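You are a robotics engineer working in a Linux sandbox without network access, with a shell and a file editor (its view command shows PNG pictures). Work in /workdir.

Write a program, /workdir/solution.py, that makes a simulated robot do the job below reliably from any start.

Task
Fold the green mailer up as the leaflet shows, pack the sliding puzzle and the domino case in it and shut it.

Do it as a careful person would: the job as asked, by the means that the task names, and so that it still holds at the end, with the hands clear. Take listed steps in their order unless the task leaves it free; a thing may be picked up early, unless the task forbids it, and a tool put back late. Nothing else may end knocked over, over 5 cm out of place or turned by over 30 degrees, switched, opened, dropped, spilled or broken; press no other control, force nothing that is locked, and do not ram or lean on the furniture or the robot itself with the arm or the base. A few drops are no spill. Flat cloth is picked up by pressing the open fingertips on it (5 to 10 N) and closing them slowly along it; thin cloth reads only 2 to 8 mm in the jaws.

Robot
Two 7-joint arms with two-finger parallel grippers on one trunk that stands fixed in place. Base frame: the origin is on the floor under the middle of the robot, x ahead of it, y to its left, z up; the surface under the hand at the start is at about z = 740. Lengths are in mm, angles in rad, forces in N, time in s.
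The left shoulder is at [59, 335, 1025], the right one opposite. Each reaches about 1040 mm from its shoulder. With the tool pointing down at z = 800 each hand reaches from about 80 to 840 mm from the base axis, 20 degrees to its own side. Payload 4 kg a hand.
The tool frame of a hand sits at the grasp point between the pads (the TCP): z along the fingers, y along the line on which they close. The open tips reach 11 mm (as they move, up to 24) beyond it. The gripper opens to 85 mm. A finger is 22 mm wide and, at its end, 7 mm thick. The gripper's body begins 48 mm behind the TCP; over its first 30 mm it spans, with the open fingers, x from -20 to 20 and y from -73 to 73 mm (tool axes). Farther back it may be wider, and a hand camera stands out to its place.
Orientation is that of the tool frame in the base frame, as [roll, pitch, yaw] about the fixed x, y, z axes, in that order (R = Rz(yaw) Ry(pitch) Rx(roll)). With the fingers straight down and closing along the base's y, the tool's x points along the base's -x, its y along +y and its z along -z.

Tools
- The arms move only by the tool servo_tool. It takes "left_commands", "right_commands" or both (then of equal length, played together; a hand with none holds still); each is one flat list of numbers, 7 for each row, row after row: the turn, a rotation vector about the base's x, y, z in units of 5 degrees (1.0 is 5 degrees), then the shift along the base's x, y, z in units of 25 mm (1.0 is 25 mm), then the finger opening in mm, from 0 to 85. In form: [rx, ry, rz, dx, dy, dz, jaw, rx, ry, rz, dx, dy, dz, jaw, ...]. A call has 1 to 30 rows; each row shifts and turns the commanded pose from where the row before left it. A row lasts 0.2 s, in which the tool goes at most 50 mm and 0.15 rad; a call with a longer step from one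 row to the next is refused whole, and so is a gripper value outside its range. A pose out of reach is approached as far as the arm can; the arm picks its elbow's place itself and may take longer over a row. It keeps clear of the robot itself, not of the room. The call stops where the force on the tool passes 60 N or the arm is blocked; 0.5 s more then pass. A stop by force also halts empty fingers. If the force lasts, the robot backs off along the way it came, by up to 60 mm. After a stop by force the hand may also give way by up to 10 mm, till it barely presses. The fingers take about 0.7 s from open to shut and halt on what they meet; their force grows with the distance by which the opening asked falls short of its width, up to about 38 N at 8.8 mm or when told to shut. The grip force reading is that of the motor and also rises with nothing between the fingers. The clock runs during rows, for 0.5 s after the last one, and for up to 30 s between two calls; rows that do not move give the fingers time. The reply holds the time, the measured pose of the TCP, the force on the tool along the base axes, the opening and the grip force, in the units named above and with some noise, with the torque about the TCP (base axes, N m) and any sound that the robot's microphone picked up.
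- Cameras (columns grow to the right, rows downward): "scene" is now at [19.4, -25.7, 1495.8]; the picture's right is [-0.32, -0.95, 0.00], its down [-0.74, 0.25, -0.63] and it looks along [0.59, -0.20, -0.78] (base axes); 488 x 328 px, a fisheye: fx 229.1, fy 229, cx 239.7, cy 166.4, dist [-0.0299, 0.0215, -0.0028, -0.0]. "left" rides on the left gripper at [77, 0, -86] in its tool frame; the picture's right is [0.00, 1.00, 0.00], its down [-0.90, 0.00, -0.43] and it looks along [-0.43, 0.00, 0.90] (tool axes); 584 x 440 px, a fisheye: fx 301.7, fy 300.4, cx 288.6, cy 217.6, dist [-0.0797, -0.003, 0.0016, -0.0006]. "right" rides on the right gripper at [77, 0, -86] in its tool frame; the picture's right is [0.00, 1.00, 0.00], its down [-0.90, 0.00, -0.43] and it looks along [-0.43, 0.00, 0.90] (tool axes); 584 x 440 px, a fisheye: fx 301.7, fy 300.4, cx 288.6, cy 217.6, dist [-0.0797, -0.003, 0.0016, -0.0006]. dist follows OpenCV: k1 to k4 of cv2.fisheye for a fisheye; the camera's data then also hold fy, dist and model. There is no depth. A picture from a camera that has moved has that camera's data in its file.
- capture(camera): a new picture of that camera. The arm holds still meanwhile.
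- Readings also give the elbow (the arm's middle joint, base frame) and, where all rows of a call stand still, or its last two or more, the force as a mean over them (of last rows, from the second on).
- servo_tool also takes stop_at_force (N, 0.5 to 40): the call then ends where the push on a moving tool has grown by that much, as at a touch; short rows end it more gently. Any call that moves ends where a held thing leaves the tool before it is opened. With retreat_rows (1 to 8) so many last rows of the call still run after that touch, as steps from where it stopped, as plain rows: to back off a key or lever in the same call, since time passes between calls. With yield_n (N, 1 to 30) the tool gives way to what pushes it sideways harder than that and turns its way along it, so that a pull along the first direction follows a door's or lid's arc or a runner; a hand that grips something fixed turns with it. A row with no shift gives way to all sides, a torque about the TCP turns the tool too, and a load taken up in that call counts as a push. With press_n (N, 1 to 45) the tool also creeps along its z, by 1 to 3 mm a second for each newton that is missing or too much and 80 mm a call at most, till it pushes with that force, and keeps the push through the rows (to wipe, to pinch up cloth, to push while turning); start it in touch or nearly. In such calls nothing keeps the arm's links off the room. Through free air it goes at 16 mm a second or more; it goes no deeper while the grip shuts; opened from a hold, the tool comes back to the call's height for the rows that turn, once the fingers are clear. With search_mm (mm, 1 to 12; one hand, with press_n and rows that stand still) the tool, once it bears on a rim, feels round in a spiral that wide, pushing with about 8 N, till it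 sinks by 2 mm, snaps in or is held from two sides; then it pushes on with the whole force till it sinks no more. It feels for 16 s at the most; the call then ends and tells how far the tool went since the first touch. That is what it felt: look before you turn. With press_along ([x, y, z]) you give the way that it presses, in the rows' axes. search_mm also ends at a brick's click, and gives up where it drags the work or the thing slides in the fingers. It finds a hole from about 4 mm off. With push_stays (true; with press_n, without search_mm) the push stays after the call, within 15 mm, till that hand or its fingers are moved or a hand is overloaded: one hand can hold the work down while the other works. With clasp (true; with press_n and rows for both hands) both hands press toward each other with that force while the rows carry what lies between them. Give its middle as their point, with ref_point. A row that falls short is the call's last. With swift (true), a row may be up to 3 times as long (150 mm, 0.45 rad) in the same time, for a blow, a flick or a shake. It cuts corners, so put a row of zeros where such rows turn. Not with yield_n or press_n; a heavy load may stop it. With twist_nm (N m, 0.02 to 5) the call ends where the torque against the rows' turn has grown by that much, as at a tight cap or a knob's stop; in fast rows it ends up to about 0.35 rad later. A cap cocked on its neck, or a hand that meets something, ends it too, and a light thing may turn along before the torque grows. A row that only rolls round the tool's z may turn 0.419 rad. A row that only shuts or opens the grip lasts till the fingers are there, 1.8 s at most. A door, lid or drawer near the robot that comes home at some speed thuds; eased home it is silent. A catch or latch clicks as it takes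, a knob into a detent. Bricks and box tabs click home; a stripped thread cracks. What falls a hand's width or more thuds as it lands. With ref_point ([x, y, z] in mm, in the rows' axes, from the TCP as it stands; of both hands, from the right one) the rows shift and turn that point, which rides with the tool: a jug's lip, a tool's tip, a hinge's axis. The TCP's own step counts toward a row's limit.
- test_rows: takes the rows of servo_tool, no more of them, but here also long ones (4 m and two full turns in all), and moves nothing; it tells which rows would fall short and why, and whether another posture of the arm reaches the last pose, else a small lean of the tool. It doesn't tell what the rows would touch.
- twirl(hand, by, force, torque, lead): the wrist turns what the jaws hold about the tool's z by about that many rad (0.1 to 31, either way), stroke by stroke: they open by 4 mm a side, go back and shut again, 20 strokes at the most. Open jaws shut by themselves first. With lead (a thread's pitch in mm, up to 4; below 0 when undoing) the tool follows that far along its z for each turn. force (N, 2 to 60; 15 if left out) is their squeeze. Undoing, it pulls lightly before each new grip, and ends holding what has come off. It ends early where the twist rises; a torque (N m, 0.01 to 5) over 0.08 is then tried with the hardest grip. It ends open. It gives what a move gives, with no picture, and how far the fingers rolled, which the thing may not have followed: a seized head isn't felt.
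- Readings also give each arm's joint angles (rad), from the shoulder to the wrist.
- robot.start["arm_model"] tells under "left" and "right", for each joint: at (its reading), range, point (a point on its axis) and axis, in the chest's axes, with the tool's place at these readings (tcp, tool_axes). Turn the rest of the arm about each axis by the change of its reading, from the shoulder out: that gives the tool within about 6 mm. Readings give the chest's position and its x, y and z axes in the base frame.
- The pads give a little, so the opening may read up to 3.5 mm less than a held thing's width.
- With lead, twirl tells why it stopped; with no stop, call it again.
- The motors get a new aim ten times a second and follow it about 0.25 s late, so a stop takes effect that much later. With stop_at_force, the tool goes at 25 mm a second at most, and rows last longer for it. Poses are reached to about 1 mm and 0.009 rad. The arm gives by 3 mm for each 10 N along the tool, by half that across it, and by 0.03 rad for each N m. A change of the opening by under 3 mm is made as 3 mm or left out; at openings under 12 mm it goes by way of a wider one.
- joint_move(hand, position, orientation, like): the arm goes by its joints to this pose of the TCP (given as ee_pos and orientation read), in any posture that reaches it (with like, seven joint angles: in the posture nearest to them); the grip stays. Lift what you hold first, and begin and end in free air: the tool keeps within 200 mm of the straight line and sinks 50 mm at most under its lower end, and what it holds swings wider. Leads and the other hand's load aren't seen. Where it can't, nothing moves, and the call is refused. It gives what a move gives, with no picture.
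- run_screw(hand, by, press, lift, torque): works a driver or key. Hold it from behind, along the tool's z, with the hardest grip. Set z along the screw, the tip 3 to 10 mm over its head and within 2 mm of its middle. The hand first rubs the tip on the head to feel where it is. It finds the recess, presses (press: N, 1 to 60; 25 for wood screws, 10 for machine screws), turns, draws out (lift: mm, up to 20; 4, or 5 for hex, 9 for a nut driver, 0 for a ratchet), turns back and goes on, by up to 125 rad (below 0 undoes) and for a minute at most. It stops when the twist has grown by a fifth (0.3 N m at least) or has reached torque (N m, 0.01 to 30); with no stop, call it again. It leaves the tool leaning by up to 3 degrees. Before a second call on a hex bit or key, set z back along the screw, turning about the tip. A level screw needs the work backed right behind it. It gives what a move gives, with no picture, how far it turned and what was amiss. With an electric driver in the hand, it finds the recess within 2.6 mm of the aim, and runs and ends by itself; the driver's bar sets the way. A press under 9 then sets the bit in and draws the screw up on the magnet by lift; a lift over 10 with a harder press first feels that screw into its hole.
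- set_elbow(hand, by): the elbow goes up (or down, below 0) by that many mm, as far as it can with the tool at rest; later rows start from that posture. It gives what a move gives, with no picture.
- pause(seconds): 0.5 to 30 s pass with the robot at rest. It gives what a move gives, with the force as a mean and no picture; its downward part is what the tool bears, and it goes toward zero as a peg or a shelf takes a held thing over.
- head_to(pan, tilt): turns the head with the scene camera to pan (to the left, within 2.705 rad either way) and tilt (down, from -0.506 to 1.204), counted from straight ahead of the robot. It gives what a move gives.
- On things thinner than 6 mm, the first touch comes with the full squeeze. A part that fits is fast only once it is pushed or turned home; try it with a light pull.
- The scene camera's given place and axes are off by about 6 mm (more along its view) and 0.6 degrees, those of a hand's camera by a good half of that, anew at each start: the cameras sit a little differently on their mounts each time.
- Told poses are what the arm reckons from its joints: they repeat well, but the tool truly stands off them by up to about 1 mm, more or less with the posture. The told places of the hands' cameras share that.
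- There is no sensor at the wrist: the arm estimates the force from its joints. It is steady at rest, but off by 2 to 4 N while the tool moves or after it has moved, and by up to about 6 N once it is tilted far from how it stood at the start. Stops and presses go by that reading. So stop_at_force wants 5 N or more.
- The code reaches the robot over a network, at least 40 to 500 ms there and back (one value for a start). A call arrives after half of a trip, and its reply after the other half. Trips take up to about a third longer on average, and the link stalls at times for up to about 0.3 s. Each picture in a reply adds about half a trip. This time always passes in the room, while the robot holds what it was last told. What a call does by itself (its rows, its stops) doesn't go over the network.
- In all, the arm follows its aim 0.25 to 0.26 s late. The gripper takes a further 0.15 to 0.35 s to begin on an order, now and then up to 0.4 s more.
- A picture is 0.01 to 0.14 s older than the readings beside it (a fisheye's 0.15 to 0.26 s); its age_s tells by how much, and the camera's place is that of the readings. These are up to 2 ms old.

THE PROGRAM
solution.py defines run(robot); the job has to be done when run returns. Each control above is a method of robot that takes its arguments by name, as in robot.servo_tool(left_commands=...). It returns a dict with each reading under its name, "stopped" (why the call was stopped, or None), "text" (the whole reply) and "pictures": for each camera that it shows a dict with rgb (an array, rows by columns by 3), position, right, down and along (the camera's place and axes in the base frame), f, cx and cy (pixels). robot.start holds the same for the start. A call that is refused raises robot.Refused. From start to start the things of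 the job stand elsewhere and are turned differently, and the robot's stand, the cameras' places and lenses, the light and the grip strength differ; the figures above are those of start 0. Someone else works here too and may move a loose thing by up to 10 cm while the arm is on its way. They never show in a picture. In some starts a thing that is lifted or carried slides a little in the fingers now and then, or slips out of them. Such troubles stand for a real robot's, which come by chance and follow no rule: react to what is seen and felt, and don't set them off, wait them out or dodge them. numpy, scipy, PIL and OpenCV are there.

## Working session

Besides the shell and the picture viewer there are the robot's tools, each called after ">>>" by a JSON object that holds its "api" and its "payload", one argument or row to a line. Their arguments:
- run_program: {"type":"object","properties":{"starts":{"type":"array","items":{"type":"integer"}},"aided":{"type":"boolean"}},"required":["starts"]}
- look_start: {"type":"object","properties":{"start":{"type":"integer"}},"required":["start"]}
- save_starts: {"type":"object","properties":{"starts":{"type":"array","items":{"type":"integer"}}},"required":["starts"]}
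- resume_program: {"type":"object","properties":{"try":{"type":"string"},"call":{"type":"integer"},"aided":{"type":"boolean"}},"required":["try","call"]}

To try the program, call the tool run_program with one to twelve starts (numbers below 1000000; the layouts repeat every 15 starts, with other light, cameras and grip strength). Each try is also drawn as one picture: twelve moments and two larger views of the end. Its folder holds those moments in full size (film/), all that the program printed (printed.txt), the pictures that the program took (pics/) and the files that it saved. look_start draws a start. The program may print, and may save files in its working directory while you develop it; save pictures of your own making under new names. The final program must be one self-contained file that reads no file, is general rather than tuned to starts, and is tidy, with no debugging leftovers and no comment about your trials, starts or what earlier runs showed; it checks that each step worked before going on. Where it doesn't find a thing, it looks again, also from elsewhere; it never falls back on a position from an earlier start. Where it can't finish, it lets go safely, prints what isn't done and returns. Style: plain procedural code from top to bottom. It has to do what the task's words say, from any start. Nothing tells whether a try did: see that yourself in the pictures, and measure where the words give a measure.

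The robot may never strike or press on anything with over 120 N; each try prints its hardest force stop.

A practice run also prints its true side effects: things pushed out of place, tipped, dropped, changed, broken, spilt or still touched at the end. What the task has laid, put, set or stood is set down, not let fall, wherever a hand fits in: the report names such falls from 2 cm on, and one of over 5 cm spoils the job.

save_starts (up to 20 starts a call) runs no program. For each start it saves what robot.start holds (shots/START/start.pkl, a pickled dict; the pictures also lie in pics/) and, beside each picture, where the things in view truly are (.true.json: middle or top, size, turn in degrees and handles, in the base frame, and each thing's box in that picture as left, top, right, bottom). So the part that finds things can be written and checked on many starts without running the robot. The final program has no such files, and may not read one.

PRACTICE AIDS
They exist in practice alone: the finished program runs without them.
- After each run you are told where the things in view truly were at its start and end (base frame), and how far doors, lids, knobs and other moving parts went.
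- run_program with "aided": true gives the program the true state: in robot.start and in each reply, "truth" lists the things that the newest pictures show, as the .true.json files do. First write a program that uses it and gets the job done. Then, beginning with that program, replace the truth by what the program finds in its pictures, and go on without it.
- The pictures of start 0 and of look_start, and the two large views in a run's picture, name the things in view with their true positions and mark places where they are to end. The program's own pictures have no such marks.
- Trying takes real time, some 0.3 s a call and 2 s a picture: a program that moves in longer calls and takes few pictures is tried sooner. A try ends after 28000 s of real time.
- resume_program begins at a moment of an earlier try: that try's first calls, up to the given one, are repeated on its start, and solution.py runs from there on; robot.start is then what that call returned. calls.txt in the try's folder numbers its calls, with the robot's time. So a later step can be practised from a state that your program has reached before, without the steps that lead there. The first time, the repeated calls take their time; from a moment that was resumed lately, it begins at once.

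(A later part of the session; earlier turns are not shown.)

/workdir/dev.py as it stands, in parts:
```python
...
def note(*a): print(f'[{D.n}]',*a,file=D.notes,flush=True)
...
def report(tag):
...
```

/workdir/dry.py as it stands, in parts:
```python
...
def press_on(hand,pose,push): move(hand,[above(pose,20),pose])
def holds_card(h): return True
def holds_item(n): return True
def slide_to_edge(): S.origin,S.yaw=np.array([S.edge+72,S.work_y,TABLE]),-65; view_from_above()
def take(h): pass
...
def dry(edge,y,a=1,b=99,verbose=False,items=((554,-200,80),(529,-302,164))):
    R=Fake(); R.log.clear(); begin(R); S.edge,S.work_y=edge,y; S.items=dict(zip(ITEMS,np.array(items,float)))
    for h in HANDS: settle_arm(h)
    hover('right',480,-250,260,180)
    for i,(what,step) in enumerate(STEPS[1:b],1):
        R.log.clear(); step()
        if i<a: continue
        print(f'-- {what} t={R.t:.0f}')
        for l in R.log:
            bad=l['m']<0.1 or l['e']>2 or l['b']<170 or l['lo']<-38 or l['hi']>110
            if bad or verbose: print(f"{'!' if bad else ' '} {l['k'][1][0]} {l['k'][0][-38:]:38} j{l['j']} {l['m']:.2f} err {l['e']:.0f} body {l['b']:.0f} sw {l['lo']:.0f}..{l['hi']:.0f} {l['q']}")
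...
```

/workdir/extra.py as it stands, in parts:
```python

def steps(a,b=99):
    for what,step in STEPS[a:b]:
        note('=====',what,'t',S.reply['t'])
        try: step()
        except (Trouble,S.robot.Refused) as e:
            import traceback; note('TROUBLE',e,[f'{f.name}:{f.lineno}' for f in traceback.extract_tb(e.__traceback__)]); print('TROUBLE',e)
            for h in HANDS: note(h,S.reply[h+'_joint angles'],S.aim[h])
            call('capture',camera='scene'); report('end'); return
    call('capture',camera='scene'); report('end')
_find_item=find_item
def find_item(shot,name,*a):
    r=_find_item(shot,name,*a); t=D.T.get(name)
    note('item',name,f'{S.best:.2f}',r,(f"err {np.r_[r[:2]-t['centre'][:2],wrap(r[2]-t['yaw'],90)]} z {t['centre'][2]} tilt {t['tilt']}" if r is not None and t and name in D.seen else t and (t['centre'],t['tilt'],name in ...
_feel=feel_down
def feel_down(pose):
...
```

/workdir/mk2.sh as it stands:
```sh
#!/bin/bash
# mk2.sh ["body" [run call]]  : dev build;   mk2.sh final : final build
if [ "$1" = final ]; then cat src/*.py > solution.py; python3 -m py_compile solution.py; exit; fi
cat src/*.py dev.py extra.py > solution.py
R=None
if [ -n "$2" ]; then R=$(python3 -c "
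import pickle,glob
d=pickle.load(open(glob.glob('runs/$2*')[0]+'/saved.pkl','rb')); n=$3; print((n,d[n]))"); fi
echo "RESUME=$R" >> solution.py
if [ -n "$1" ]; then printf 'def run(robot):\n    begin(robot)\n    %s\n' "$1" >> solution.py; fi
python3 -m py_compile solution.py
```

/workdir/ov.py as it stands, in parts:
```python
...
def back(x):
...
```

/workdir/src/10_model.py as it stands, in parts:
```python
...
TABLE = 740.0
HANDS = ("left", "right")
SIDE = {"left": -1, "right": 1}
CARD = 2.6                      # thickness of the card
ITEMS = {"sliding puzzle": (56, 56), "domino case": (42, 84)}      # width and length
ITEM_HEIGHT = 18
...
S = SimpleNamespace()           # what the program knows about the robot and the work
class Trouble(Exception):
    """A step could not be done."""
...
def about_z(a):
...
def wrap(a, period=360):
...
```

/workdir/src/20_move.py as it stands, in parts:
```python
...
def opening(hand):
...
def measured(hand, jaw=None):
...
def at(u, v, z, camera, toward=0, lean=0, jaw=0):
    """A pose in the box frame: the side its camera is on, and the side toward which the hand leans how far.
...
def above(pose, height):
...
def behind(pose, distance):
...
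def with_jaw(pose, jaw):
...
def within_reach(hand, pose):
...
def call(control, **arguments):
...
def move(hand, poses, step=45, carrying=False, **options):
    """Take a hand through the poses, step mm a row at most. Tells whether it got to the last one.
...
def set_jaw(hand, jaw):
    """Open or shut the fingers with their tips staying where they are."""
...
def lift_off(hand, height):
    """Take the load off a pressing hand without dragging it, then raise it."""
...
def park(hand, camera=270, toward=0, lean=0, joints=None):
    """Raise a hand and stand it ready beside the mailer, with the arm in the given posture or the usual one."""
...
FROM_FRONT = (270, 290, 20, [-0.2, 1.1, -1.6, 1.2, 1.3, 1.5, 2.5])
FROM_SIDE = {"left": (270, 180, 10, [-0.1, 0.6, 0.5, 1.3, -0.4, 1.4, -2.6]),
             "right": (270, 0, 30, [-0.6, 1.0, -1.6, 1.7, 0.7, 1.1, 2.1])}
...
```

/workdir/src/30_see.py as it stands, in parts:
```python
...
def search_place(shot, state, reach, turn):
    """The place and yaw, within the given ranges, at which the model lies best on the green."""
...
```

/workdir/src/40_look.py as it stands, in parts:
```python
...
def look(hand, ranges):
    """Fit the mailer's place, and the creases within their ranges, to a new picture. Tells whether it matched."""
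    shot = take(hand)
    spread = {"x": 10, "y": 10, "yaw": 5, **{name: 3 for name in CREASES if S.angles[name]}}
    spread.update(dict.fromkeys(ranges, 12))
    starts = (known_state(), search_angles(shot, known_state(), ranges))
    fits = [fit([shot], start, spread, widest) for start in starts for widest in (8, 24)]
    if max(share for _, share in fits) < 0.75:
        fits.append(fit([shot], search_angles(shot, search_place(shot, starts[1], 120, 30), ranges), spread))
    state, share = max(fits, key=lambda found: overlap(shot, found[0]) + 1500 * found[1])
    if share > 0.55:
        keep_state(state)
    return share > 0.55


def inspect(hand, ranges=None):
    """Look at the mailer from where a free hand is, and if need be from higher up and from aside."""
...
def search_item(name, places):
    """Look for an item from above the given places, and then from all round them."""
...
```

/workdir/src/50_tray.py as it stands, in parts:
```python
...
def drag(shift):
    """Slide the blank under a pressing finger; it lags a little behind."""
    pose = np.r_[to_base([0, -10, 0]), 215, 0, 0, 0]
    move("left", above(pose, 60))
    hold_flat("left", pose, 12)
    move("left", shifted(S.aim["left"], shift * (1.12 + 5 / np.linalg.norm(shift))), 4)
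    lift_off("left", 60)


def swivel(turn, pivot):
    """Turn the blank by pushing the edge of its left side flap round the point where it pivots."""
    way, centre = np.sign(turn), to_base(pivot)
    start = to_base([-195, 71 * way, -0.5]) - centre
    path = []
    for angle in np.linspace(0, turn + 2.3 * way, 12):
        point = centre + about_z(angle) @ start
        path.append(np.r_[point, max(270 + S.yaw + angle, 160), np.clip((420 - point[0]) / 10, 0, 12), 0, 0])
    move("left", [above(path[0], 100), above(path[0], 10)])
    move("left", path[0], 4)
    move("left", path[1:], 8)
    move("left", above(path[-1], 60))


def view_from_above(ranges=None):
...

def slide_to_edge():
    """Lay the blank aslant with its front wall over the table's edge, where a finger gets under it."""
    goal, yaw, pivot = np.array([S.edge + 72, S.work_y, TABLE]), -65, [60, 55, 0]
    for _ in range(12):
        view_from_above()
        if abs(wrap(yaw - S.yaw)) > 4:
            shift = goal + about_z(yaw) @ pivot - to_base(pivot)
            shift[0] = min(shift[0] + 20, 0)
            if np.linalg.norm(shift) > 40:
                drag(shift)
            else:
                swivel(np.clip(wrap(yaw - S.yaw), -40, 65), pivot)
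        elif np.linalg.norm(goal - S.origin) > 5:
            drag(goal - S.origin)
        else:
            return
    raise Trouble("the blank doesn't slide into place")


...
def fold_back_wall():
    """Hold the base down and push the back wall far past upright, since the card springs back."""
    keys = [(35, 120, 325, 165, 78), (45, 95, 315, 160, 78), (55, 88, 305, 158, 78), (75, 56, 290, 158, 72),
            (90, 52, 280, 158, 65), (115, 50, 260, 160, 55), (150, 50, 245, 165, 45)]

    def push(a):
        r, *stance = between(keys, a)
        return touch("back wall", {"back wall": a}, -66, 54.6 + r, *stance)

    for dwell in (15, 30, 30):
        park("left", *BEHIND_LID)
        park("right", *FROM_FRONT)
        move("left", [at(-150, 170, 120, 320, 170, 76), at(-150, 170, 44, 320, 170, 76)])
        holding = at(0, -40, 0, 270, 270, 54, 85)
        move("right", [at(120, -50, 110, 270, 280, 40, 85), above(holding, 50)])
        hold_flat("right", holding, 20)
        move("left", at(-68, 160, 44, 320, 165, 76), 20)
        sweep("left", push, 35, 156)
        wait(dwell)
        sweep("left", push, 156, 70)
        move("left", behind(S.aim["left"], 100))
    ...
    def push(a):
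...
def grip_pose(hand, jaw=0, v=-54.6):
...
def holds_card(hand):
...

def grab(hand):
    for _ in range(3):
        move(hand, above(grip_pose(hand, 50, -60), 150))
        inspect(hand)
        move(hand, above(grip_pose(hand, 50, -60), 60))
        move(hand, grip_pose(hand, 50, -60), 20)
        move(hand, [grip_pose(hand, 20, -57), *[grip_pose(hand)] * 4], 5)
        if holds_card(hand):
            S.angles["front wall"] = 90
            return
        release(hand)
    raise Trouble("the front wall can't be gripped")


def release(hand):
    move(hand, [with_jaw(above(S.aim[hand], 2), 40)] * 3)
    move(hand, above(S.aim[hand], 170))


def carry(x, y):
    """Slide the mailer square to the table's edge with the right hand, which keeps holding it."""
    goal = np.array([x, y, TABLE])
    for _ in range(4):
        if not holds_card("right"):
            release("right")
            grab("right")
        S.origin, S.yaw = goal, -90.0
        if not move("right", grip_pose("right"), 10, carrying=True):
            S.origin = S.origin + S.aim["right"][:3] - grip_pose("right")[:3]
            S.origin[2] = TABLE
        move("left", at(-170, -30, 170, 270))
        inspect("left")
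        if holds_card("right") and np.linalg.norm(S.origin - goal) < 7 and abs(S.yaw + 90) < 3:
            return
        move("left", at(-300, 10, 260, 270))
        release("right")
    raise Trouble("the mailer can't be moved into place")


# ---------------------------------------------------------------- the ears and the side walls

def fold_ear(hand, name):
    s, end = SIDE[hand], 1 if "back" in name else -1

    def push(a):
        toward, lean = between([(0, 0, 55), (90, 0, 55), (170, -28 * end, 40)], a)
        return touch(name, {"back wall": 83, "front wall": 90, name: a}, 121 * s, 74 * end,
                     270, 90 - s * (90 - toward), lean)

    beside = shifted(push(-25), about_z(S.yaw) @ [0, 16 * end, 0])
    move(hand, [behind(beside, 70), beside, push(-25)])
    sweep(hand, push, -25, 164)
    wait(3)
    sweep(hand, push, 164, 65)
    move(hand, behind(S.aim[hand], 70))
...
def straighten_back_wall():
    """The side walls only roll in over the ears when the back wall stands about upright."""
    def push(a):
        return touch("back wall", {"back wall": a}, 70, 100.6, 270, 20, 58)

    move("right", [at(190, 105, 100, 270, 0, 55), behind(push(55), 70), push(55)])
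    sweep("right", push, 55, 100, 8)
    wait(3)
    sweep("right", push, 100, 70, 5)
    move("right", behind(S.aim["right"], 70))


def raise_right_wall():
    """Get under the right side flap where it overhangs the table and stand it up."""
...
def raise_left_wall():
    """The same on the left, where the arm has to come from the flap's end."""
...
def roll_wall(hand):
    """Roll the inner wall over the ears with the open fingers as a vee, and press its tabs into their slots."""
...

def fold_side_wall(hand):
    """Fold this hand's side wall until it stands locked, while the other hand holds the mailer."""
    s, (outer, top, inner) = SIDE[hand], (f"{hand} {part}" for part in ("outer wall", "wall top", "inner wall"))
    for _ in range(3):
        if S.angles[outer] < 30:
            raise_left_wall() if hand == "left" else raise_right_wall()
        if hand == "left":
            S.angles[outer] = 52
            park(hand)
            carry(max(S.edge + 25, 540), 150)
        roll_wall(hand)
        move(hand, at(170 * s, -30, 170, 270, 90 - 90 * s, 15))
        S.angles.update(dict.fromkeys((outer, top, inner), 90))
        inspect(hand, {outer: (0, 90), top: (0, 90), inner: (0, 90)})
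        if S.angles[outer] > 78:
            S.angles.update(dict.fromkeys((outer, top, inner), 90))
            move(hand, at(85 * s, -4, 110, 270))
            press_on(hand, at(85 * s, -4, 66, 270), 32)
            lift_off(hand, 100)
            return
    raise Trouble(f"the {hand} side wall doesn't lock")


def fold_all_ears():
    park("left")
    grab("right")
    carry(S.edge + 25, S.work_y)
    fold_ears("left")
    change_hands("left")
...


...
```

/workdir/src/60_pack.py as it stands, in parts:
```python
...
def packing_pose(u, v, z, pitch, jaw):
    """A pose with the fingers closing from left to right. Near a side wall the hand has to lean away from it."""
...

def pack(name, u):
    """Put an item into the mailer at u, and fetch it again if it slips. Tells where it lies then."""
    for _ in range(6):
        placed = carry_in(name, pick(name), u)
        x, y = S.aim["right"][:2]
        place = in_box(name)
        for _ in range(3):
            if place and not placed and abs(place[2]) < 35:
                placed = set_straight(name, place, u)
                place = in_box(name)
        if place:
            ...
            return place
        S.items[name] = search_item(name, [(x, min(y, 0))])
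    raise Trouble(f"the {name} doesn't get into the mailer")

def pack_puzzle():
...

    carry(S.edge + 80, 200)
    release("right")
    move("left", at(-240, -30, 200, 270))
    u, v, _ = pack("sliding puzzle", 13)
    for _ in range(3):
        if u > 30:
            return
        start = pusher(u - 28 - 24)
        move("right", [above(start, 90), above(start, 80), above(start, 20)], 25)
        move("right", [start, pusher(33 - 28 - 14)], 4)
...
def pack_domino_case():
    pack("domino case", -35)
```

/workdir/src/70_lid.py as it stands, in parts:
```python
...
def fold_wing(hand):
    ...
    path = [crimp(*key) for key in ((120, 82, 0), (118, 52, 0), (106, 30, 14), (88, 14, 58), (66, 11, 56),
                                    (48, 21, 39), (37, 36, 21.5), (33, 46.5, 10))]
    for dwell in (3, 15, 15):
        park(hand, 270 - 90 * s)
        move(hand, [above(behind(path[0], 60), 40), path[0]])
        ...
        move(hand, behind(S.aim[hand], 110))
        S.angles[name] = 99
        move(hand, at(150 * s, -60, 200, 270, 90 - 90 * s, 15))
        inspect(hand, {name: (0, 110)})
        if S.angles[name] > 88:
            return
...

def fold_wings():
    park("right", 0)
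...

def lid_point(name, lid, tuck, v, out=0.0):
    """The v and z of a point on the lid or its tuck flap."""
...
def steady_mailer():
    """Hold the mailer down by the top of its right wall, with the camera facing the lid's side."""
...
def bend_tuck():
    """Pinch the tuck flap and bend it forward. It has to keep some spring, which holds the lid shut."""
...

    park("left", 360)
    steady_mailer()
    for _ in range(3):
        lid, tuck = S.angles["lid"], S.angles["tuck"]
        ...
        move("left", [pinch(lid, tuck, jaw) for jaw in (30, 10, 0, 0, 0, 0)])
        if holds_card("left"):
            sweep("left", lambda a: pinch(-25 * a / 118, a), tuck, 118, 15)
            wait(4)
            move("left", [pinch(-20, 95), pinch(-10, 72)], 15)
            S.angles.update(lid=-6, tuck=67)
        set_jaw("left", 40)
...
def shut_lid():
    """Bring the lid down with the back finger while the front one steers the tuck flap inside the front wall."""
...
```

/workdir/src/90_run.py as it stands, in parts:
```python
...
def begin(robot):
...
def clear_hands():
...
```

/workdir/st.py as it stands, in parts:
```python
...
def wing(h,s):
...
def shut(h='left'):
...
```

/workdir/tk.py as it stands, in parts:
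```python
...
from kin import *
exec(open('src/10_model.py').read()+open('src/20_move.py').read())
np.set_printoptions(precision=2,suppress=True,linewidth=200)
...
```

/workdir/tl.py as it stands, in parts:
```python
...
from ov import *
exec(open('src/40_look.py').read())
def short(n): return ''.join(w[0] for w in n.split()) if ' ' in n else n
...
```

```bash
cd /workdir && cp -r src src_050
python3 - <<'EOF'
def sub(p,a,b,n=1):
    s=open(p).read(); assert s.count(a)>=1,(p,a); open(p,'w').write(s.replace(a,b) if n==0 else s.replace(a,b,n))
sub('src/10_model.py','SIDE = {"left": -1, "right": 1}\n','SIDE = {"left": -1, "right": 1}\nOTHER = {"left": "right", "right": "left"}\n')
sub('src/40_look.py','search_place(shot, starts[1], 120, 30)','search_place(shot, starts[1], 144, 48)')
p='src/50_tray.py'
sub(p,'''    lift_off("left", 60)

''','''    lift_off("left", 60)
    S.origin = S.origin + shift

''')
sub(p,'''    move("left", above(path[-1], 60))
''','''    move("left", above(path[-1], 60))
    S.origin, S.yaw = centre + about_z(turn) @ (S.origin - centre), S.yaw + turn
''')
sub(p,'''def slide_to_edge():
    """Lay the blank aslant with its front wall over the table's edge, where a finger gets under it."""''',
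'''def slide_to_edge(tolerance):
    """Lay the blank aslant with its front wall over the table's edge, where a finger gets under it."""''')
sub(p,'''        view_from_above()
        if abs(wrap(yaw - S.yaw)) > 4:''','''        if abs(wrap(yaw - S.yaw)) > 0.8 * tolerance:''')
sub(p,'''        elif np.linalg.norm(goal - S.origin) > 5:
            drag(goal - S.origin)
        else:
            return
''','''        elif np.linalg.norm(goal - S.origin) > tolerance:
            drag(goal - S.origin)
        else:
            return
        view_from_above()
''')
sub(p,'''    for _ in range(3):
        slide_to_edge()
''','''    view_from_above()
    for _ in range(3):
        slide_to_edge(5)
''')
sub(p,'''    for dwell in (15, 30, 30):
        park("right", *FROM_FRONT)
        holding = at(-28''','''    for dwell in (15, 30, 30):
        slide_to_edge(12)
        park("right", *FROM_FRONT)
        holding = at(-28''')
s=open(p).read()
a=s.index('def grab(hand):'); b=s.index('# ---------------------------------------------------------------- the ears')
s=s[:a]+'''def release(hand):
    move(hand, [with_jaw(above(S.aim[hand], 2), 40)] * 3)
    move(hand, above(S.aim[hand], 170))


def hold(hand):
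    """Pinch the front wall with this hand, unless it does so already, and stand the other one aside."""
    if holds_card(hand):
        return
    park(hand, 270 - 270 * SIDE[hand])
    if holds_card(OTHER[hand]):
        release(OTHER[hand])
    park(OTHER[hand])
    for _ in range(3):
        move(hand, above(grip_pose(hand, 50, -60), 150))
        inspect(hand)
        move(hand, above(grip_pose(hand, 50, -60), 60))
        move(hand, grip_pose(hand, 50, -60), 20)
        move(hand, [grip_pose(hand, 20, -57), *[grip_pose(hand)] * 4], 5)
        if holds_card(hand):
            S.angles["front wall"] = 90
            return
        release(hand)
    raise Trouble("the front wall can't be gripped")


def carry(x, y):
    """Slide the mailer to x, y with the right hand, square to the table's edge, and see where it is then."""
    hold("right")
    S.origin, S.yaw = np.array([x, y, TABLE]), -90.0
    if not move("right", grip_pose("right"), 10, carrying=True):
        S.origin[:2] += (S.aim["right"] - grip_pose("right"))[:2]
    move("left", at(-170, -30, 170, 270))
    inspect("left")
    if not holds_card("right") or not stands_at(x, y):
        park("left")
        release("right")


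def stands_at(x, y):
    return np.hypot(*(S.origin[:2] - [x, y])) < 12 and abs(S.yaw + 90) < 4


def hold_at(hand, x, y):
    """Have the mailer stand at x, y and be held by this hand."""
    for _ in range(4):
        if not stands_at(x, y):
            carry(x, y)
        hold(hand)
        if stands_at(x, y):
            return
    raise Trouble("the mailer can't be moved into place")


'''+s[b:]
a=s.index('def fold_all_ears():')
s=s[:a].rstrip()+'\n\n\n'
open(p,'w').write(s)
sub(p,'''    for _ in range(3):
        park(hand, *FROM_SIDE[hand])
        move(hand, at(190 * s, -60''','''    for _ in range(3):
        hold_at(OTHER[hand], S.edge + 25, S.work_y)
        park(hand, *FROM_SIDE[hand])
        move(hand, at(190 * s, -60''')
sub(p,'''    move("right", [at(190, 105, 100, 270, 0, 55), behind(push(55), 70), push(55)])''',
'''    hold_at("left", S.edge + 25, S.work_y)
    park("right", *FROM_SIDE["right"])
    move("right", [at(190, 105, 100, 270, 0, 55), behind(push(55), 70), push(55)])''')
sub(p,'''        if S.angles[outer] < 30:
            raise_left_wall() if hand == "left" else raise_right_wall()
        if hand == "left":
            S.angles[outer] = 52
            park(hand)
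            carry(max(S.edge + 25, 540), 150)
        roll_wall(hand)
''','''        if S.angles[outer] < 30:
            hold_at(OTHER[hand], S.edge + 25, S.work_y)
            raise_left_wall() if hand == "left" else raise_right_wall()
            S.angles[outer] = 50
        if hand == "left":
            park(hand)
            hold_at("right", max(S.edge + 25, 540), 150)
        hold(OTHER[hand])
        roll_wall(hand)
''')
p='src/60_pack.py'
sub(p,'''def pack(name, u):
    """Put an item into the mailer at u, and fetch it again if it slips. Tells where it lies then."""
    for _ in range(6):
''','''def leave_box():
    """Take the right hand out to the side, round the lid's wing."""
    move("right", packing_pose(240, -10, 130, 12, 85))


def pack(name, u):
    """Put an item into the mailer at u, and fetch it again if it slips. Tells where it lies then."""
    if not stands_at(S.edge + 80, 200):
        hold_at("right", S.edge + 80, 200)
        release("right")
    move("left", at(-240, -30, 200, 270))
    for _ in range(6):
''')
sub(p,'''        S.items[name] = search_item(name, [(x, min(y, 0))])
''','''        leave_box()
        S.items[name] = search_item(name, [(x, min(y, 0))])
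''')
sub(p,'''    carry(S.edge + 80, 200)
    release("right")
    move("left", at(-240, -30, 200, 270))
    u, v, _ = pack("sliding puzzle", 13)
    for _ in range(3):
        if u > 30:
            return
''','''    u, v, _ = pack("sliding puzzle", 13)
    for _ in range(4):
        if u > 30:
            leave_box()
            return
''')
sub(p,'''    pack("domino case", -35)
''','''    pack("domino case", -35)
    leave_box()
''')
p='src/70_lid.py'
sub(p,'''(48, 21, 39), (37, 36, 21.5), (33, 46.5, 10))]
    for dwell in (3, 15, 15):
''','''(48, 21, 39), (37, 36, 21.5), (34, 42, 15))]
    for dwell in (3, 15, 15):
        hold_at(OTHER[hand], max(575, S.edge + 70), 160)
''')
sub(p,'S.angles[name] = 99','S.angles[name] = 94')
sub(p,'if S.angles[name] > 88:','if S.angles[name] > 87:')
s=open(p).read(); a=s.index('def fold_wings():'); b=s.index('def lid_point'); open(p,'w').write(s[:a]+s[b:])
sub(p,'''    park("left", 360)
    steady_mailer()
''','''    if holds_card("left"):
        release("left")
    park("left", 360)
    steady_mailer()
''')
EOF
cat src/90_run.py
```

```text
# ---------------------------------------------------------------- the job

def begin(robot):
    S.robot, S.reply = robot, robot.start
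    S.aim = dict.fromkeys(HANDS, np.array([0, 0, 0, 180.0]))
    S.aim = {hand: measured(hand) for hand in HANDS}
    S.mount = {hand: np.zeros(6) for hand in HANDS}
    S.origin, S.yaw, S.angles = np.array([570, 150, TABLE]), -90.0, dict.fromkeys(CREASES, 0.0)


def clear_hands():
    for hand in HANDS:
        park(hand)


def let_go(hand):
    """Set down an item that the hand may hold, open the fingers and draw the hand back."""
    S.aim[hand] = measured(hand, S.aim[hand][6])
    if opening(hand) > S.aim[hand][6] + 4 and opening(hand) > 30:
        move(hand, above(S.aim[hand], TABLE - S.aim[hand][2]), 5, stop_at_force=8)
    set_jaw(hand, min(opening(hand) + 12, 85))
    move(hand, behind(S.aim[hand], 70), 20)
    move(hand, within_reach(hand, above(S.aim[hand], max(0, TABLE + 200 - S.aim[hand][2]))), 20)


STEPS = [("find the mailer and the items", survey), ("start the back crease", start_back_crease),
         ("fold the back wall", fold_back_wall), ("fold the front wall", fold_front_wall),
         ("fold the ears in", fold_all_ears), ("fold the side walls", fold_side_walls),
         ("pack the sliding puzzle", pack_puzzle), ("pack the domino case", pack_domino_case),
         ("fold the lid's wings", fold_wings), ("bend the tuck flap", bend_tuck), ("shut the lid", shut_lid),
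         ("clear the hands", clear_hands)]


def run(robot):
    begin(robot)
    for index, (_, step) in enumerate(STEPS):
        try:
            step()
        except (Trouble, robot.Refused) as trouble:
            print(f"Stopped because {trouble}. Not done:", ", ".join(what for what, _ in STEPS[index:]))
            for hand in HANDS:
                with suppress(Trouble, robot.Refused):
                    let_go(hand)
            return
    print("The mailer is folded, packed and shut.")
```

```bash
cd /workdir && python3 ov.py 050_start13 210 311 334 050_start1 354 397 386 && cat tv.py | head -30
```

```text
##### runs/050_start13

[0  and the items 0s]
[22 he back crease 71s]  24:view_from 593,260,-105  31:view_from 541,211,-70  37:view_from 536,204,-65  47:view_from 529,212,-66  65:start_bac 529,211,-66
[65  the back wall 157s]  88:view_from 528,212,-66
[88 the front wall 224s]  107:view_from 535,214,-64 <<True [-0.2, -0.3, -0.1] fw=103/87>>
[107 ld the ears in 286s]  111:grab 535,212,-64 <<True [1.7, -0.7, -0.3] fw=105/87>>  117:carry 485,211,-89 <<True [0.7, 0.6, -0.0]  tilt>>  133:fold_ears 483,212,-89  141:grab 484,212,-89  160:fold_ears 483,211,-89
[165 the side walls 443s]
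    [176]   ! roll_wall stopped in row 7 (right hand): the held thing left the tool; the commanded pose is now the measured one  CLICK  CLICK  192:fold_side 483,210,-88  210:grab 491,210,-90 <<True [2.2, 6.6, -0.7] >>  224:carry 540,150,-89 <<True [0.9, 0.1, -0.0]  tilt>>
    [229]   ! roll_wall stopped in row 7 (left hand): the held thing left the tool; the commanded pose is now the measured one
    [231]   ! roll_wall stopped in row 9 (left hand): the held thing left the tool; the commanded pose is now the measured one  CLICK  CLICK  243:fold_side 541,152,-89
[252 sliding puzzle 657s]  255:carry 540,200,-89  269:carry_in 540,200,-89  279:in_box 540,199,-89  285:in_box 540,199,-89
[286 he domino case 718s]  296:carry_in 568,180,-76 <<True [1.3, 3.8, 1.4] >>  298:ITEM domino 0.64 [-7.5, -2.9, 1.0] z788.0 t5
    [301] feel 11.9 [-1.  -1.9 -0.1] 42.5  306:in_box 569,180,-78
[307 he lid's wings 753s]  311:grab 574,183,-79 <<True [-0.5, 4.7, -1.0] >>  317:carry 574,159,-89  326:fold_wing 574,160,-89  334:grab 578,159,-89 <<True [0.8, 3.8, -0.4] >>  346:fold_wing 578,158,-89
[348  the tuck flap 894s]  351:steady_ma 578,158,-90  367:steps 581,158,-90
[367 shut the lid 945s]  378:shut_lid 578,159,-89
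[381 lear the hands 974s]
    [386] end [578.4 159. ] -89.0 err [2.  0.3] 0.0 fw=89 bw=92/91 lid=91/91 tuck=86 lfe=92/90 lbe=92 low=88/90 lwt=90/93 liw=90/86 lw=99/99 rfe=92 rbe=92 row=92/90 rwt=90/91 riw=90/89 rw=101/98
##### runs/050_start1

[0  and the items 0s]
[22 he back crease 45s]  24:view_from 619,291,-48  35:view_from 514,196,-49  41:view_from 528,219,-64  51:view_from 486,210,-64  69:start_bac 485,210,-64
[69  the back wall 144s]  91:view_from 485,210,-64
[91 the front wall 212s]  110:view_from 491,212,-62
[110 ld the ears in 275s]  114:grab 490,212,-62  120:carry 438,210,-90  136:fold_ears 438,209,-90  144:grab 438,210,-90  163:fold_ears 438,211,-90
[168 the side walls 430s]  CLICK  CLICK  194:fold_side 438,211,-90 <<False [-0.9, 0.2, -0.1] bw=74/88>>  196:fold_side 438,211,-90  214:grab 443,211,-90 <<True [-1.0, 4.9, -0.1] >>  228:carry 540,147,-90  CLICK  CLICK  247:fold_side 541,146,-90
[256 sliding puzzle 650s]  259:carry 493,197,-90  273:carry_in 493,197,-90  283:in_box 493,199,-90  289:in_box 493,199,-90
[290 he domino case 711s]  300:carry_in 510,183,-80
    [301]   ! carry_in stopped in row 5 (right hand): the held thing left the tool; the commanded pose is now the measured one  303:in_box 510,185,-80
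    [304] item domino case 0.37 None ([650.0, -112.0, 754.0], 0, True)  316:carry_in 510,183,-80  326:in_box 511,185,-80
[327 he lid's wings 771s]  331:grab 514,185,-80 <<True [-0.2, 4.5, -1.1] >>  337:carry 575,158,-90  346:fold_wing 575,157,-90  354:grab 579,157,-90 <<True [0.7, 5.1, -0.2] >>  366:fold_wing 579,159,-91
[368  the tuck flap 913s]  371:steady_ma 579,159,-91  386:steps 582,161,-90
[386 shut the lid 963s]  397:shut_lid 580,154,-90 <<True [5.4, 1.0, -0.5] >>
[400 lear the hands 994s]
    [405] end [579.9 153.6] -90.5 err [5.4 1. ] -0.5 fw=89 bw=92/91 lid=91/91 tuck=87 lfe=92/90 lbe=92 low=85/90 lwt=90/94 liw=90/86 lw=98/99 rfe=92 rbe=92 row=93/90 rwt=91/93 riw=90/87 rw=103/98
##### runs/050_start13

[0  and the items 0s]
[22 he back crease 71s]  24:view_from 593,260,-105  31:view_from 541,211,-70  37:view_from 536,204,-65  47:view_from 529,212,-66  65:start_bac 529,211,-66
[65  the back wall 157s]  88:view_from 528,212,-66
[88 the front wall 224s]  107:view_from 535,214,-64 <<True [-0.2, -0.3, -0.1] fw=103/87>>
[107 ld the ears in 286s]  111:grab 535,212,-64 <<True [1.7, -0.7, -0.3] fw=105/87>>  117:carry 485,211,-89 <<True [0.7, 0.6, -0.0]  tilt>>  133:fold_ears 483,212,-89  141:grab 484,212,-89  160:fold_ears 483,211,-89
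[165 the side walls 443s]
    [176]   ! roll_wall stopped in row 7 (right hand): the held thing left the tool; the commanded pose is now the measured one  CLICK  CLICK  192:fold_side 483,210,-88  210:grab 491,210,-90 <<True [2.2, 6.6, -0.7] >>  224:carry 540,150,-89 <<True [0.9, 0.1, -0.0]  tilt>>
    [229]   ! roll_wall stopped in row 7 (left hand): the held thing left the tool; the commanded pose is now the measured one
    [231]   ! roll_wall stopped in row 9 (left hand): the held thing left the tool; the commanded pose is now the measured one  CLICK  CLICK  243:fold_side 541,152,-89
[252 sliding puzzle 657s]  255:carry 540,200,-89  269:carry_in 540,200,-89  279:in_box 540,199,-89  285:in_box 540,199,-89
[286 he domino case 718s]  296:carry_in 568,180,-76 <<True [1.3, 3.8, 1.4] >>  298:ITEM domino 0.64 [-7.5, -2.9, 1.0] z788.0 t5
    [301] feel 11.9 [-1.  -1.9 -0.1] 42.5  306:in_box 569,180,-78
[307 he lid's wings 753s]  311:grab 574,183,-79 <<True [-0.5, 4.7, -1.0] >>  317:carry 574,159,-89  326:fold_wing 574,160,-89  334:grab 578,159,-89 <<True [0.8, 3.8, -0.4] >>  346:fold_wing 578,158,-89
[348  the tuck flap 894s]  351:steady_ma 578,158,-90  367:steps 581,158,-90
[367 shut the lid 945s]  378:shut_lid 578,159,-89
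[381 lear the hands 974s]
    [386] end [578.4 159. ] -89.0 err [2.  0.3] 0.0 fw=89 bw=92/91 lid=91/91 tuck=86 lfe=92/90 lbe=92 low=88/90 lwt=90/93 liw=90/86 lw=99/99 rfe=92 rbe=92 row=92/90 rwt=90/91 riw=90/89 rw=101/98
import pickle,glob,time,sys
exec(open('src/10_model.py').read()+open('src/30_see.py').read())
np.set_printoptions(precision=1,suppress=True,linewidth=200)
S.mount={k:np.zeros(6) for k in ('left','right','scene')}
def tname(n): return n.replace('lid wing','wing').replace('tuck flap','tuck')
def overlay(shot,state):
    im=np.clip(shot.rgb,0,255).astype(np.uint8)[:,:,::-1].copy(); px=rim_pixels(shot,state)
    for p in px: cv2.circle(im,tuple(np.round(p).astype(int).tolist()),0,(255,255,0),-1)
    for p in px[match_edges(shot,state,3)[0]]: cv2.circle(im,tuple(np.round(p).astype(int).tolist()),1,(0,0,255),-1)
    return im
def sheet(ims,n=3,path='v/m.png',size=None):
    ims=[cv2.resize(i,size or (584,440),interpolation=cv2.INTER_AREA) for i in ims]; ims+=[ims[0]*0]*(-len(ims)%n); cv2.imwrite(path,np.vstack([np.hstack(ims[i:i+n]) for i in range(0,len(ims),n)]))
if __name__=='__main__':
    from tr import truth
    ims=[]
    for s in range(15):
        m=truth(s)['green mailer']; d=pickle.load(open(f'shots/{s}/start.pkl','rb')); shot=as_shot('left',d['pictures']['left'])
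        S.origin=np.array([570,150,740.]); S.yaw=-90; S.angles=dict.fromkeys(CREASES,0.)
        t=time.time(); st=search_place(shot,known_state(),240,180); t1=time.time()-t
        sp={'x':20,'y':20,'yaw':10}; a,sh=fit([shot],st,sp); sp.update({('left',k):3.5 if k<3 else 0.35 for k in range(6)}); b,sh2=fit([shot],a,sp)
        tr=np.r_[m['centre'][:2],m['yaw']]; print(s,st[:3]-tr,a[:3]-tr,round(sh,2),b[:3]-tr,round(sh2,2),b[-12:-9],np.round(b[-9:-6],2).tolist(),round(t1,1),round(time.time()-t-t1,1)); ims.append(overlay(shot,b))
    sheet([ims[k] for k in (0,9)],2,size=(876,660))
```

View /workdir/v/m.png

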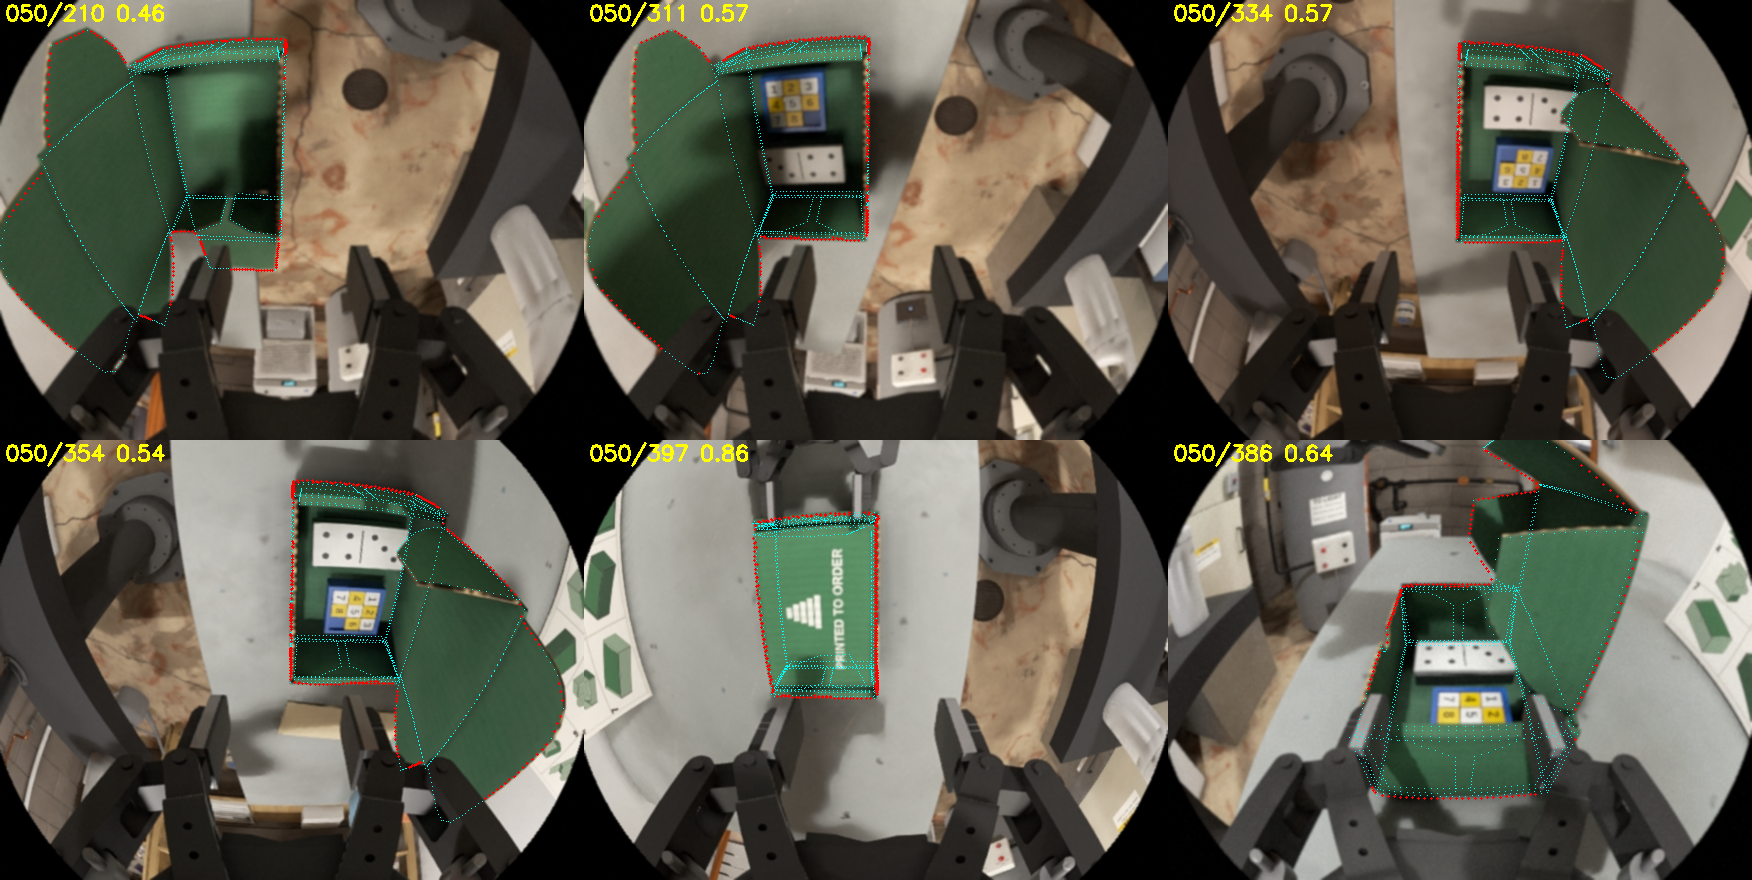

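```bash
cd /workdir && mv nt.py terse.py && rm -rf __pycache__/nt.* && python3 - <<'EOF'
def sub(p,a,b,n=1):
    s=open(p).read(); assert s.count(a)>=1,(p,a); open(p,'w').write(s.replace(a,b) if n==0 else s.replace(a,b,n))
p='src/50_tray.py'
sub(p,'above(grip_pose(hand, 50, -60), 150))','above(grip_pose(hand, 50, -105), 150))')
sub(p,'[x, y])) < 12 and','[x, y])) < 10 and')
p='src/60_pack.py'
sub(p,'''        hold_at("right", S.edge + 80, 200)
        release("right")
''','''        hold_at("right", S.edge + 80, 200)
    if holds_card("right"):
        release("right")
''')
p='src/90_run.py'
s=open(p).read()
a=s.index('def let_go')
s=s[:a]+'''def let_go(hand):
    """Set down an item that the hand may hold, open the fingers and draw the hand back."""
    S.aim[hand] = measured(hand, S.aim[hand][6])
    if opening(hand) > max(S.aim[hand][6] + 4, 30):
        move(hand, above(S.aim[hand], TABLE - S.aim[hand][2]), 5, stop_at_force=8)
    set_jaw(hand, min(opening(hand) + 12, 85))
    move(hand, behind(S.aim[hand], 70), 20)
    move(hand, within_reach(hand, above(S.aim[hand], max(0, TABLE + 200 - S.aim[hand][2]))), 20)


def attempt(step, arguments, creases):
    """Do a step. Where it fails, let go, look at the mailer and its creases afresh, and try twice more."""
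    for tries in range(3):
        try:
            if tries:
                clear_hands()
                view_from_above(dict.fromkeys(creases, (0, 95)))
            step(*arguments)
            return True
        except (Trouble, S.robot.Refused) as trouble:
            print("Trouble:", trouble)
            for hand in HANDS:
                with suppress(Trouble, S.robot.Refused):
                    let_go(hand)
    return False


STEPS = [
    ("find the mailer and the items", survey, [], []),
    ("start the back crease", start_back_crease, [], ["back wall"]),
    ("fold the back wall", fold_back_wall, [], ["back wall"]),
    ("fold the front wall", fold_front_wall, [], ["front wall"]),
    *((f"fold the {hand} ears", fold_ears, [hand], [f"{hand} front ear", f"{hand} back ear"]) for hand in HANDS),
    ("straighten the back wall", straighten_back_wall, [], ["back wall"]),
    *((f"fold the {hand} side wall", fold_side_wall, [hand], side_wall(hand)) for hand in ("right", "left")),
    ("pack the sliding puzzle", pack_puzzle, [], []),
    ("pack the domino case", pack_domino_case, [], []),
    *((f"fold the {hand} wing", fold_wing, [hand], [f"{hand} wing"]) for hand in HANDS),
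    ("bend the tuck flap", bend_tuck, [], ["tuck"]),
    ("shut the lid", shut_lid, [], ["lid", "tuck"]),
    ("clear the hands", clear_hands, [], [])]


def run(robot):
    begin(robot)
    for index, (_, *step) in enumerate(STEPS):
        if not attempt(*step):
            print("Not done:", ", ".join(what for what, *_ in STEPS[index:]))
            return
    print("The mailer is folded, packed and shut.")
'''
open(p,'w').write(s)
p='src/50_tray.py'
sub(p,'''def fold_side_wall(hand):''','''def side_wall(hand):
    return [f"{hand} {part}" for part in ("outer wall", "wall top", "inner wall")]


def fold_side_wall(hand):''')
sub(p,'''    s, (outer, top, inner) = SIDE[hand], (f"{hand} {part}" for part in ("outer wall", "wall top", "inner wall"))''','''    s, parts, outer = SIDE[hand], side_wall(hand), f"{hand} outer wall"''')
sub(p,'dict.fromkeys((outer, top, inner), 90)','dict.fromkeys(parts, 90)',0)
sub(p,'{outer: (0, 90), top: (0, 90), inner: (0, 90)}','dict.fromkeys(parts, (0, 90))')
p='extra.py'
s=open(p).read(); a=s.index('_find_item=')
s='''def steps(a,b=99):
    for what,*step in STEPS[a:b]:
        note('=====',what,'t',S.reply['t'])
        if not attempt(*step): note('GAVE UP'); print('Not done',what); break
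    call('capture',camera='scene'); report('end')
_let_go=let_go
def let_go(hand):
    import traceback,sys
    e=sys.exc_info()[1]
    if hand=='left':
        note('TROUBLE',e,[f'{f.name}:{f.lineno}' for f in traceback.extract_tb(e.__traceback__)])
        for h in HANDS: note(h,S.reply[h+'_joint angles'],S.aim[h])
    _let_go(hand)
'''+s[a:]
open(p,'w').write(s)
p='dry.py'
sub(p,"for i,(what,step) in enumerate(STEPS[1:b],1):\n        R.log.clear(); step()","for i,(what,step,args,_) in enumerate(STEPS[1:b],1):\n        R.log.clear(); step(*args)")
sub(p,"def holds_card(h): return True","def holds_card(h): return S.aim[h][6]==0 and np.linalg.norm(S.aim[h][:3]-grip_pose(h)[:3])<1")
sub(p,"def slide_to_edge(): S.origin,S.yaw=np.array([S.edge+72,S.work_y,TABLE]),-65; view_from_above()","def slide_to_edge(t): S.origin,S.yaw=np.array([S.edge+72,S.work_y,TABLE]),-65")
EOF
sed -i 's/holds_card("left"):\n            sweep/XX/' src/70_lid.py; for e in 410 460 510; do python3 dry.py $e 200 2>&1 | grep -v '^--' ; done; python3 dry.py 410 250 | tail -3
```

```text
! r start_back_crease                      j4 0.37 err 0 body 124 sw 54..78 [-0.0, 1.0, -1.5, 1.9, 1.3, 1.1, 1.7]
! r fold_front_wall                        j4 0.21 err 0 body 140 sw 33..78 [-0.2, 0.7, -1.2, 1.9, 1.0, 0.7, 2.1]
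! l fold_ears>park                         j7 0.04 err 0 body 418 sw 22..39 [-1.2, 0.6, -1.2, 1.6, 0.6, 1.4, 3.0]
! r fold_side_wall>raise_right_wall        j5 0.03 err 0 body 140 sw 6..64 [-0.7, 1.2, -1.1, 2.4, 3.0, 0.3, 0.3]
! r roll_wall>park                         j4 0.09 err 0 body 389 sw 17..58 [-0.5, 0.3, -0.9, 1.9, 2.9, -0.8, -0.2]
! l park>swing                             j7 0.06 err 0 body 476 sw 41..41 [-1.0, 0.7, -1.1, 1.4, 0.6, 1.4, 3.0]
Traceback (most recent call last):
  File "/workdir/dry.py", line 81, in <module>
    A=[int(a) for a in sys.argv[1:] if a!='-v']; dry(*(A+[410,200][len(A):]),verbose='-v' in sys.argv)
                                                 ~~~^^^^^^^^^^^^^^^^^^^^^^^^^^^^^^^^^^^^^^^^^^^^^^^^^^
  File "/workdir/dry.py", line 74, in dry
    R.log.clear(); step(*args)
                   ~~~~^^^^^^^
  File "src/70_lid.py", line 70, in bend_tuck
    raise Trouble("the tuck flap doesn't stay bent")
Trouble: the tuck flap doesn't stay bent
! l fold_ears>park                         j7 0.10 err 0 body 436 sw 27..44 [-1.0, 0.7, -1.2, 1.4, 0.6, 1.4, 3.0]
! r fold_side_wall>raise_right_wall        j5 0.03 err 0 body 187 sw 5..60 [-0.7, 1.2, -1.1, 2.3, 3.0, 0.2, 0.3]
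! r roll_wall>park                         j5 0.07 err 0 body 397 sw 19..57 [-0.4, 0.4, -0.8, 1.7, 3.0, -0.8, -0.2]
! l raise_left_wall>park                   j7 0.05 err 0 body 475 sw 40..40 [-1.0, 0.7, -1.1, 1.5, 0.6, 1.4, 3.0]
! l park>swing                             j7 0.05 err 0 body 475 sw 33..41 [-1.0, 0.7, -1.1, 1.4, 0.6, 1.4, 3.0]
! l park>swing                             j7 0.06 err 0 body 486 sw 45..45 [-0.9, 0.8, -1.1, 1.3, 0.7, 1.5, 3.0]
Traceback (most recent call last):
  File "/workdir/dry.py", line 81, in <module>
    A=[int(a) for a in sys.argv[1:] if a!='-v']; dry(*(A+[410,200][len(A):]),verbose='-v' in sys.argv)
                                                 ~~~^^^^^^^^^^^^^^^^^^^^^^^^^^^^^^^^^^^^^^^^^^^^^^^^^^
  File "/workdir/dry.py", line 74, in dry
    R.log.clear(); step(*args)
                   ~~~~^^^^^^^
  File "src/70_lid.py", line 70, in bend_tuck
    raise Trouble("the tuck flap doesn't stay bent")
Trouble: the tuck flap doesn't stay bent
! l fold_ears>park                         j7 0.04 err 0 body 449 sw 30..42 [-0.9, 0.7, -1.1, 1.3, 0.6, 1.5, 3.0]
! r fold_side_wall>raise_right_wall        j5 0.03 err 0 body 234 sw 4..59 [-0.7, 1.2, -1.1, 2.1, 3.0, 0.0, 0.3]
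! r roll_wall>park                         j5 0.07 err 0 body 398 sw 18..55 [-0.2, 0.5, -0.6, 1.6, 3.0, -0.9, -0.2]
! l raise_left_wall>park                   j7 0.07 err 0 body 486 sw 44..44 [-0.9, 0.8, -1.1, 1.3, 0.7, 1.5, 3.0]
! l park>swing                             j7 0.06 err 0 body 486 sw 34..44 [-0.9, 0.8, -1.1, 1.3, 0.7, 1.5, 3.0]
! l park>swing                             j7 0.04 err 0 body 493 sw 48..48 [-0.7, 0.9, -1.1, 1.0, 0.7, 1.6, 3.0]
Traceback (most recent call last):
  File "/workdir/dry.py", line 81, in <module>
    A=[int(a) for a in sys.argv[1:] if a!='-v']; dry(*(A+[410,200][len(A):]),verbose='-v' in sys.argv)
                                                 ~~~^^^^^^^^^^^^^^^^^^^^^^^^^^^^^^^^^^^^^^^^^^^^^^^^^^
  File "/workdir/dry.py", line 74, in dry
    R.log.clear(); step(*args)
                   ~~~~^^^^^^^
  File "src/70_lid.py", line 70, in bend_tuck
    raise Trouble("the tuck flap doesn't stay bent")
Trouble: the tuck flap doesn't stay bent
-- fold the left wing t=556
! l park>swing                             j7 0.06 err 0 body 476 sw 41..41 [-1.0, 0.7, -1.1, 1.4, 0.6, 1.4, 3.0]
-- fold the right wing t=603Traceback (most recent call last):
  File "/workdir/dry.py", line 81, in <module>
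    A=[int(a) for a in sys.argv[1:] if a!='-v']; dry(*(A+[410,200][len(A):]),verbose='-v' in sys.argv)
                                                 ~~~^^^^^^^^^^^^^^^^^^^^^^^^^^^^^^^^^^^^^^^^^^^^^^^^^^
  File "/workdir/dry.py", line 74, in dry
    R.log.clear(); step(*args)
                   ~~~~^^^^^^^
  File "src/70_lid.py", line 70, in bend_tuck
    raise Trouble("the tuck flap doesn't stay bent")
Trouble: the tuck flap doesn't stay bent
```

```bash
cd /workdir && python3 - <<'EOF'
def sub(p,a,b,n=1):
    s=open(p).read(); assert s.count(a)>=1,(p,a); open(p,'w').write(s.replace(a,b) if n==0 else s.replace(a,b,n))
p='src/70_lid.py'
sub(p,'''    if holds_card("left"):
        release("left")
    park("left", 360)
    steady_mailer()
''','')
s=open(p).read().rstrip()+'''


def close_mailer():
    if holds_card("left"):
        release("left")
    park("left", 360)
    steady_mailer()
    if S.angles["tuck"] < 52:
        bend_tuck()
    shut_lid()


'''
open(p,'w').write(s)
sub('src/90_run.py','''    ("bend the tuck flap", bend_tuck, [], ["tuck"]),
    ("shut the lid", shut_lid, [], ["lid", "tuck"]),
''','''    ("shut the lid", close_mailer, [], ["lid", "tuck"]),
''')
sub('dry.py',"np.linalg.norm(S.aim[h][:3]-grip_pose(h)[:3])<1","(np.linalg.norm(S.aim[h][:3]-grip_pose(h)[:3])<1 or sys._getframe(1).f_code.co_name=='bend_tuck')")
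EOF
python3 dry.py 460 200 9 2>&1 | tail; ./mk2.sh "steps(0)"
```

```text
-- pack the sliding puzzle t=473
-- pack the domino case t=505
-- fold the left wing t=552
! l park>swing                             j7 0.06 err 0 body 486 sw 45..45 [-0.9, 0.8, -1.1, 1.3, 0.7, 1.5, 3.0]
-- fold the right wing t=599
-- shut the lid t=663
-- clear the hands t=676
```

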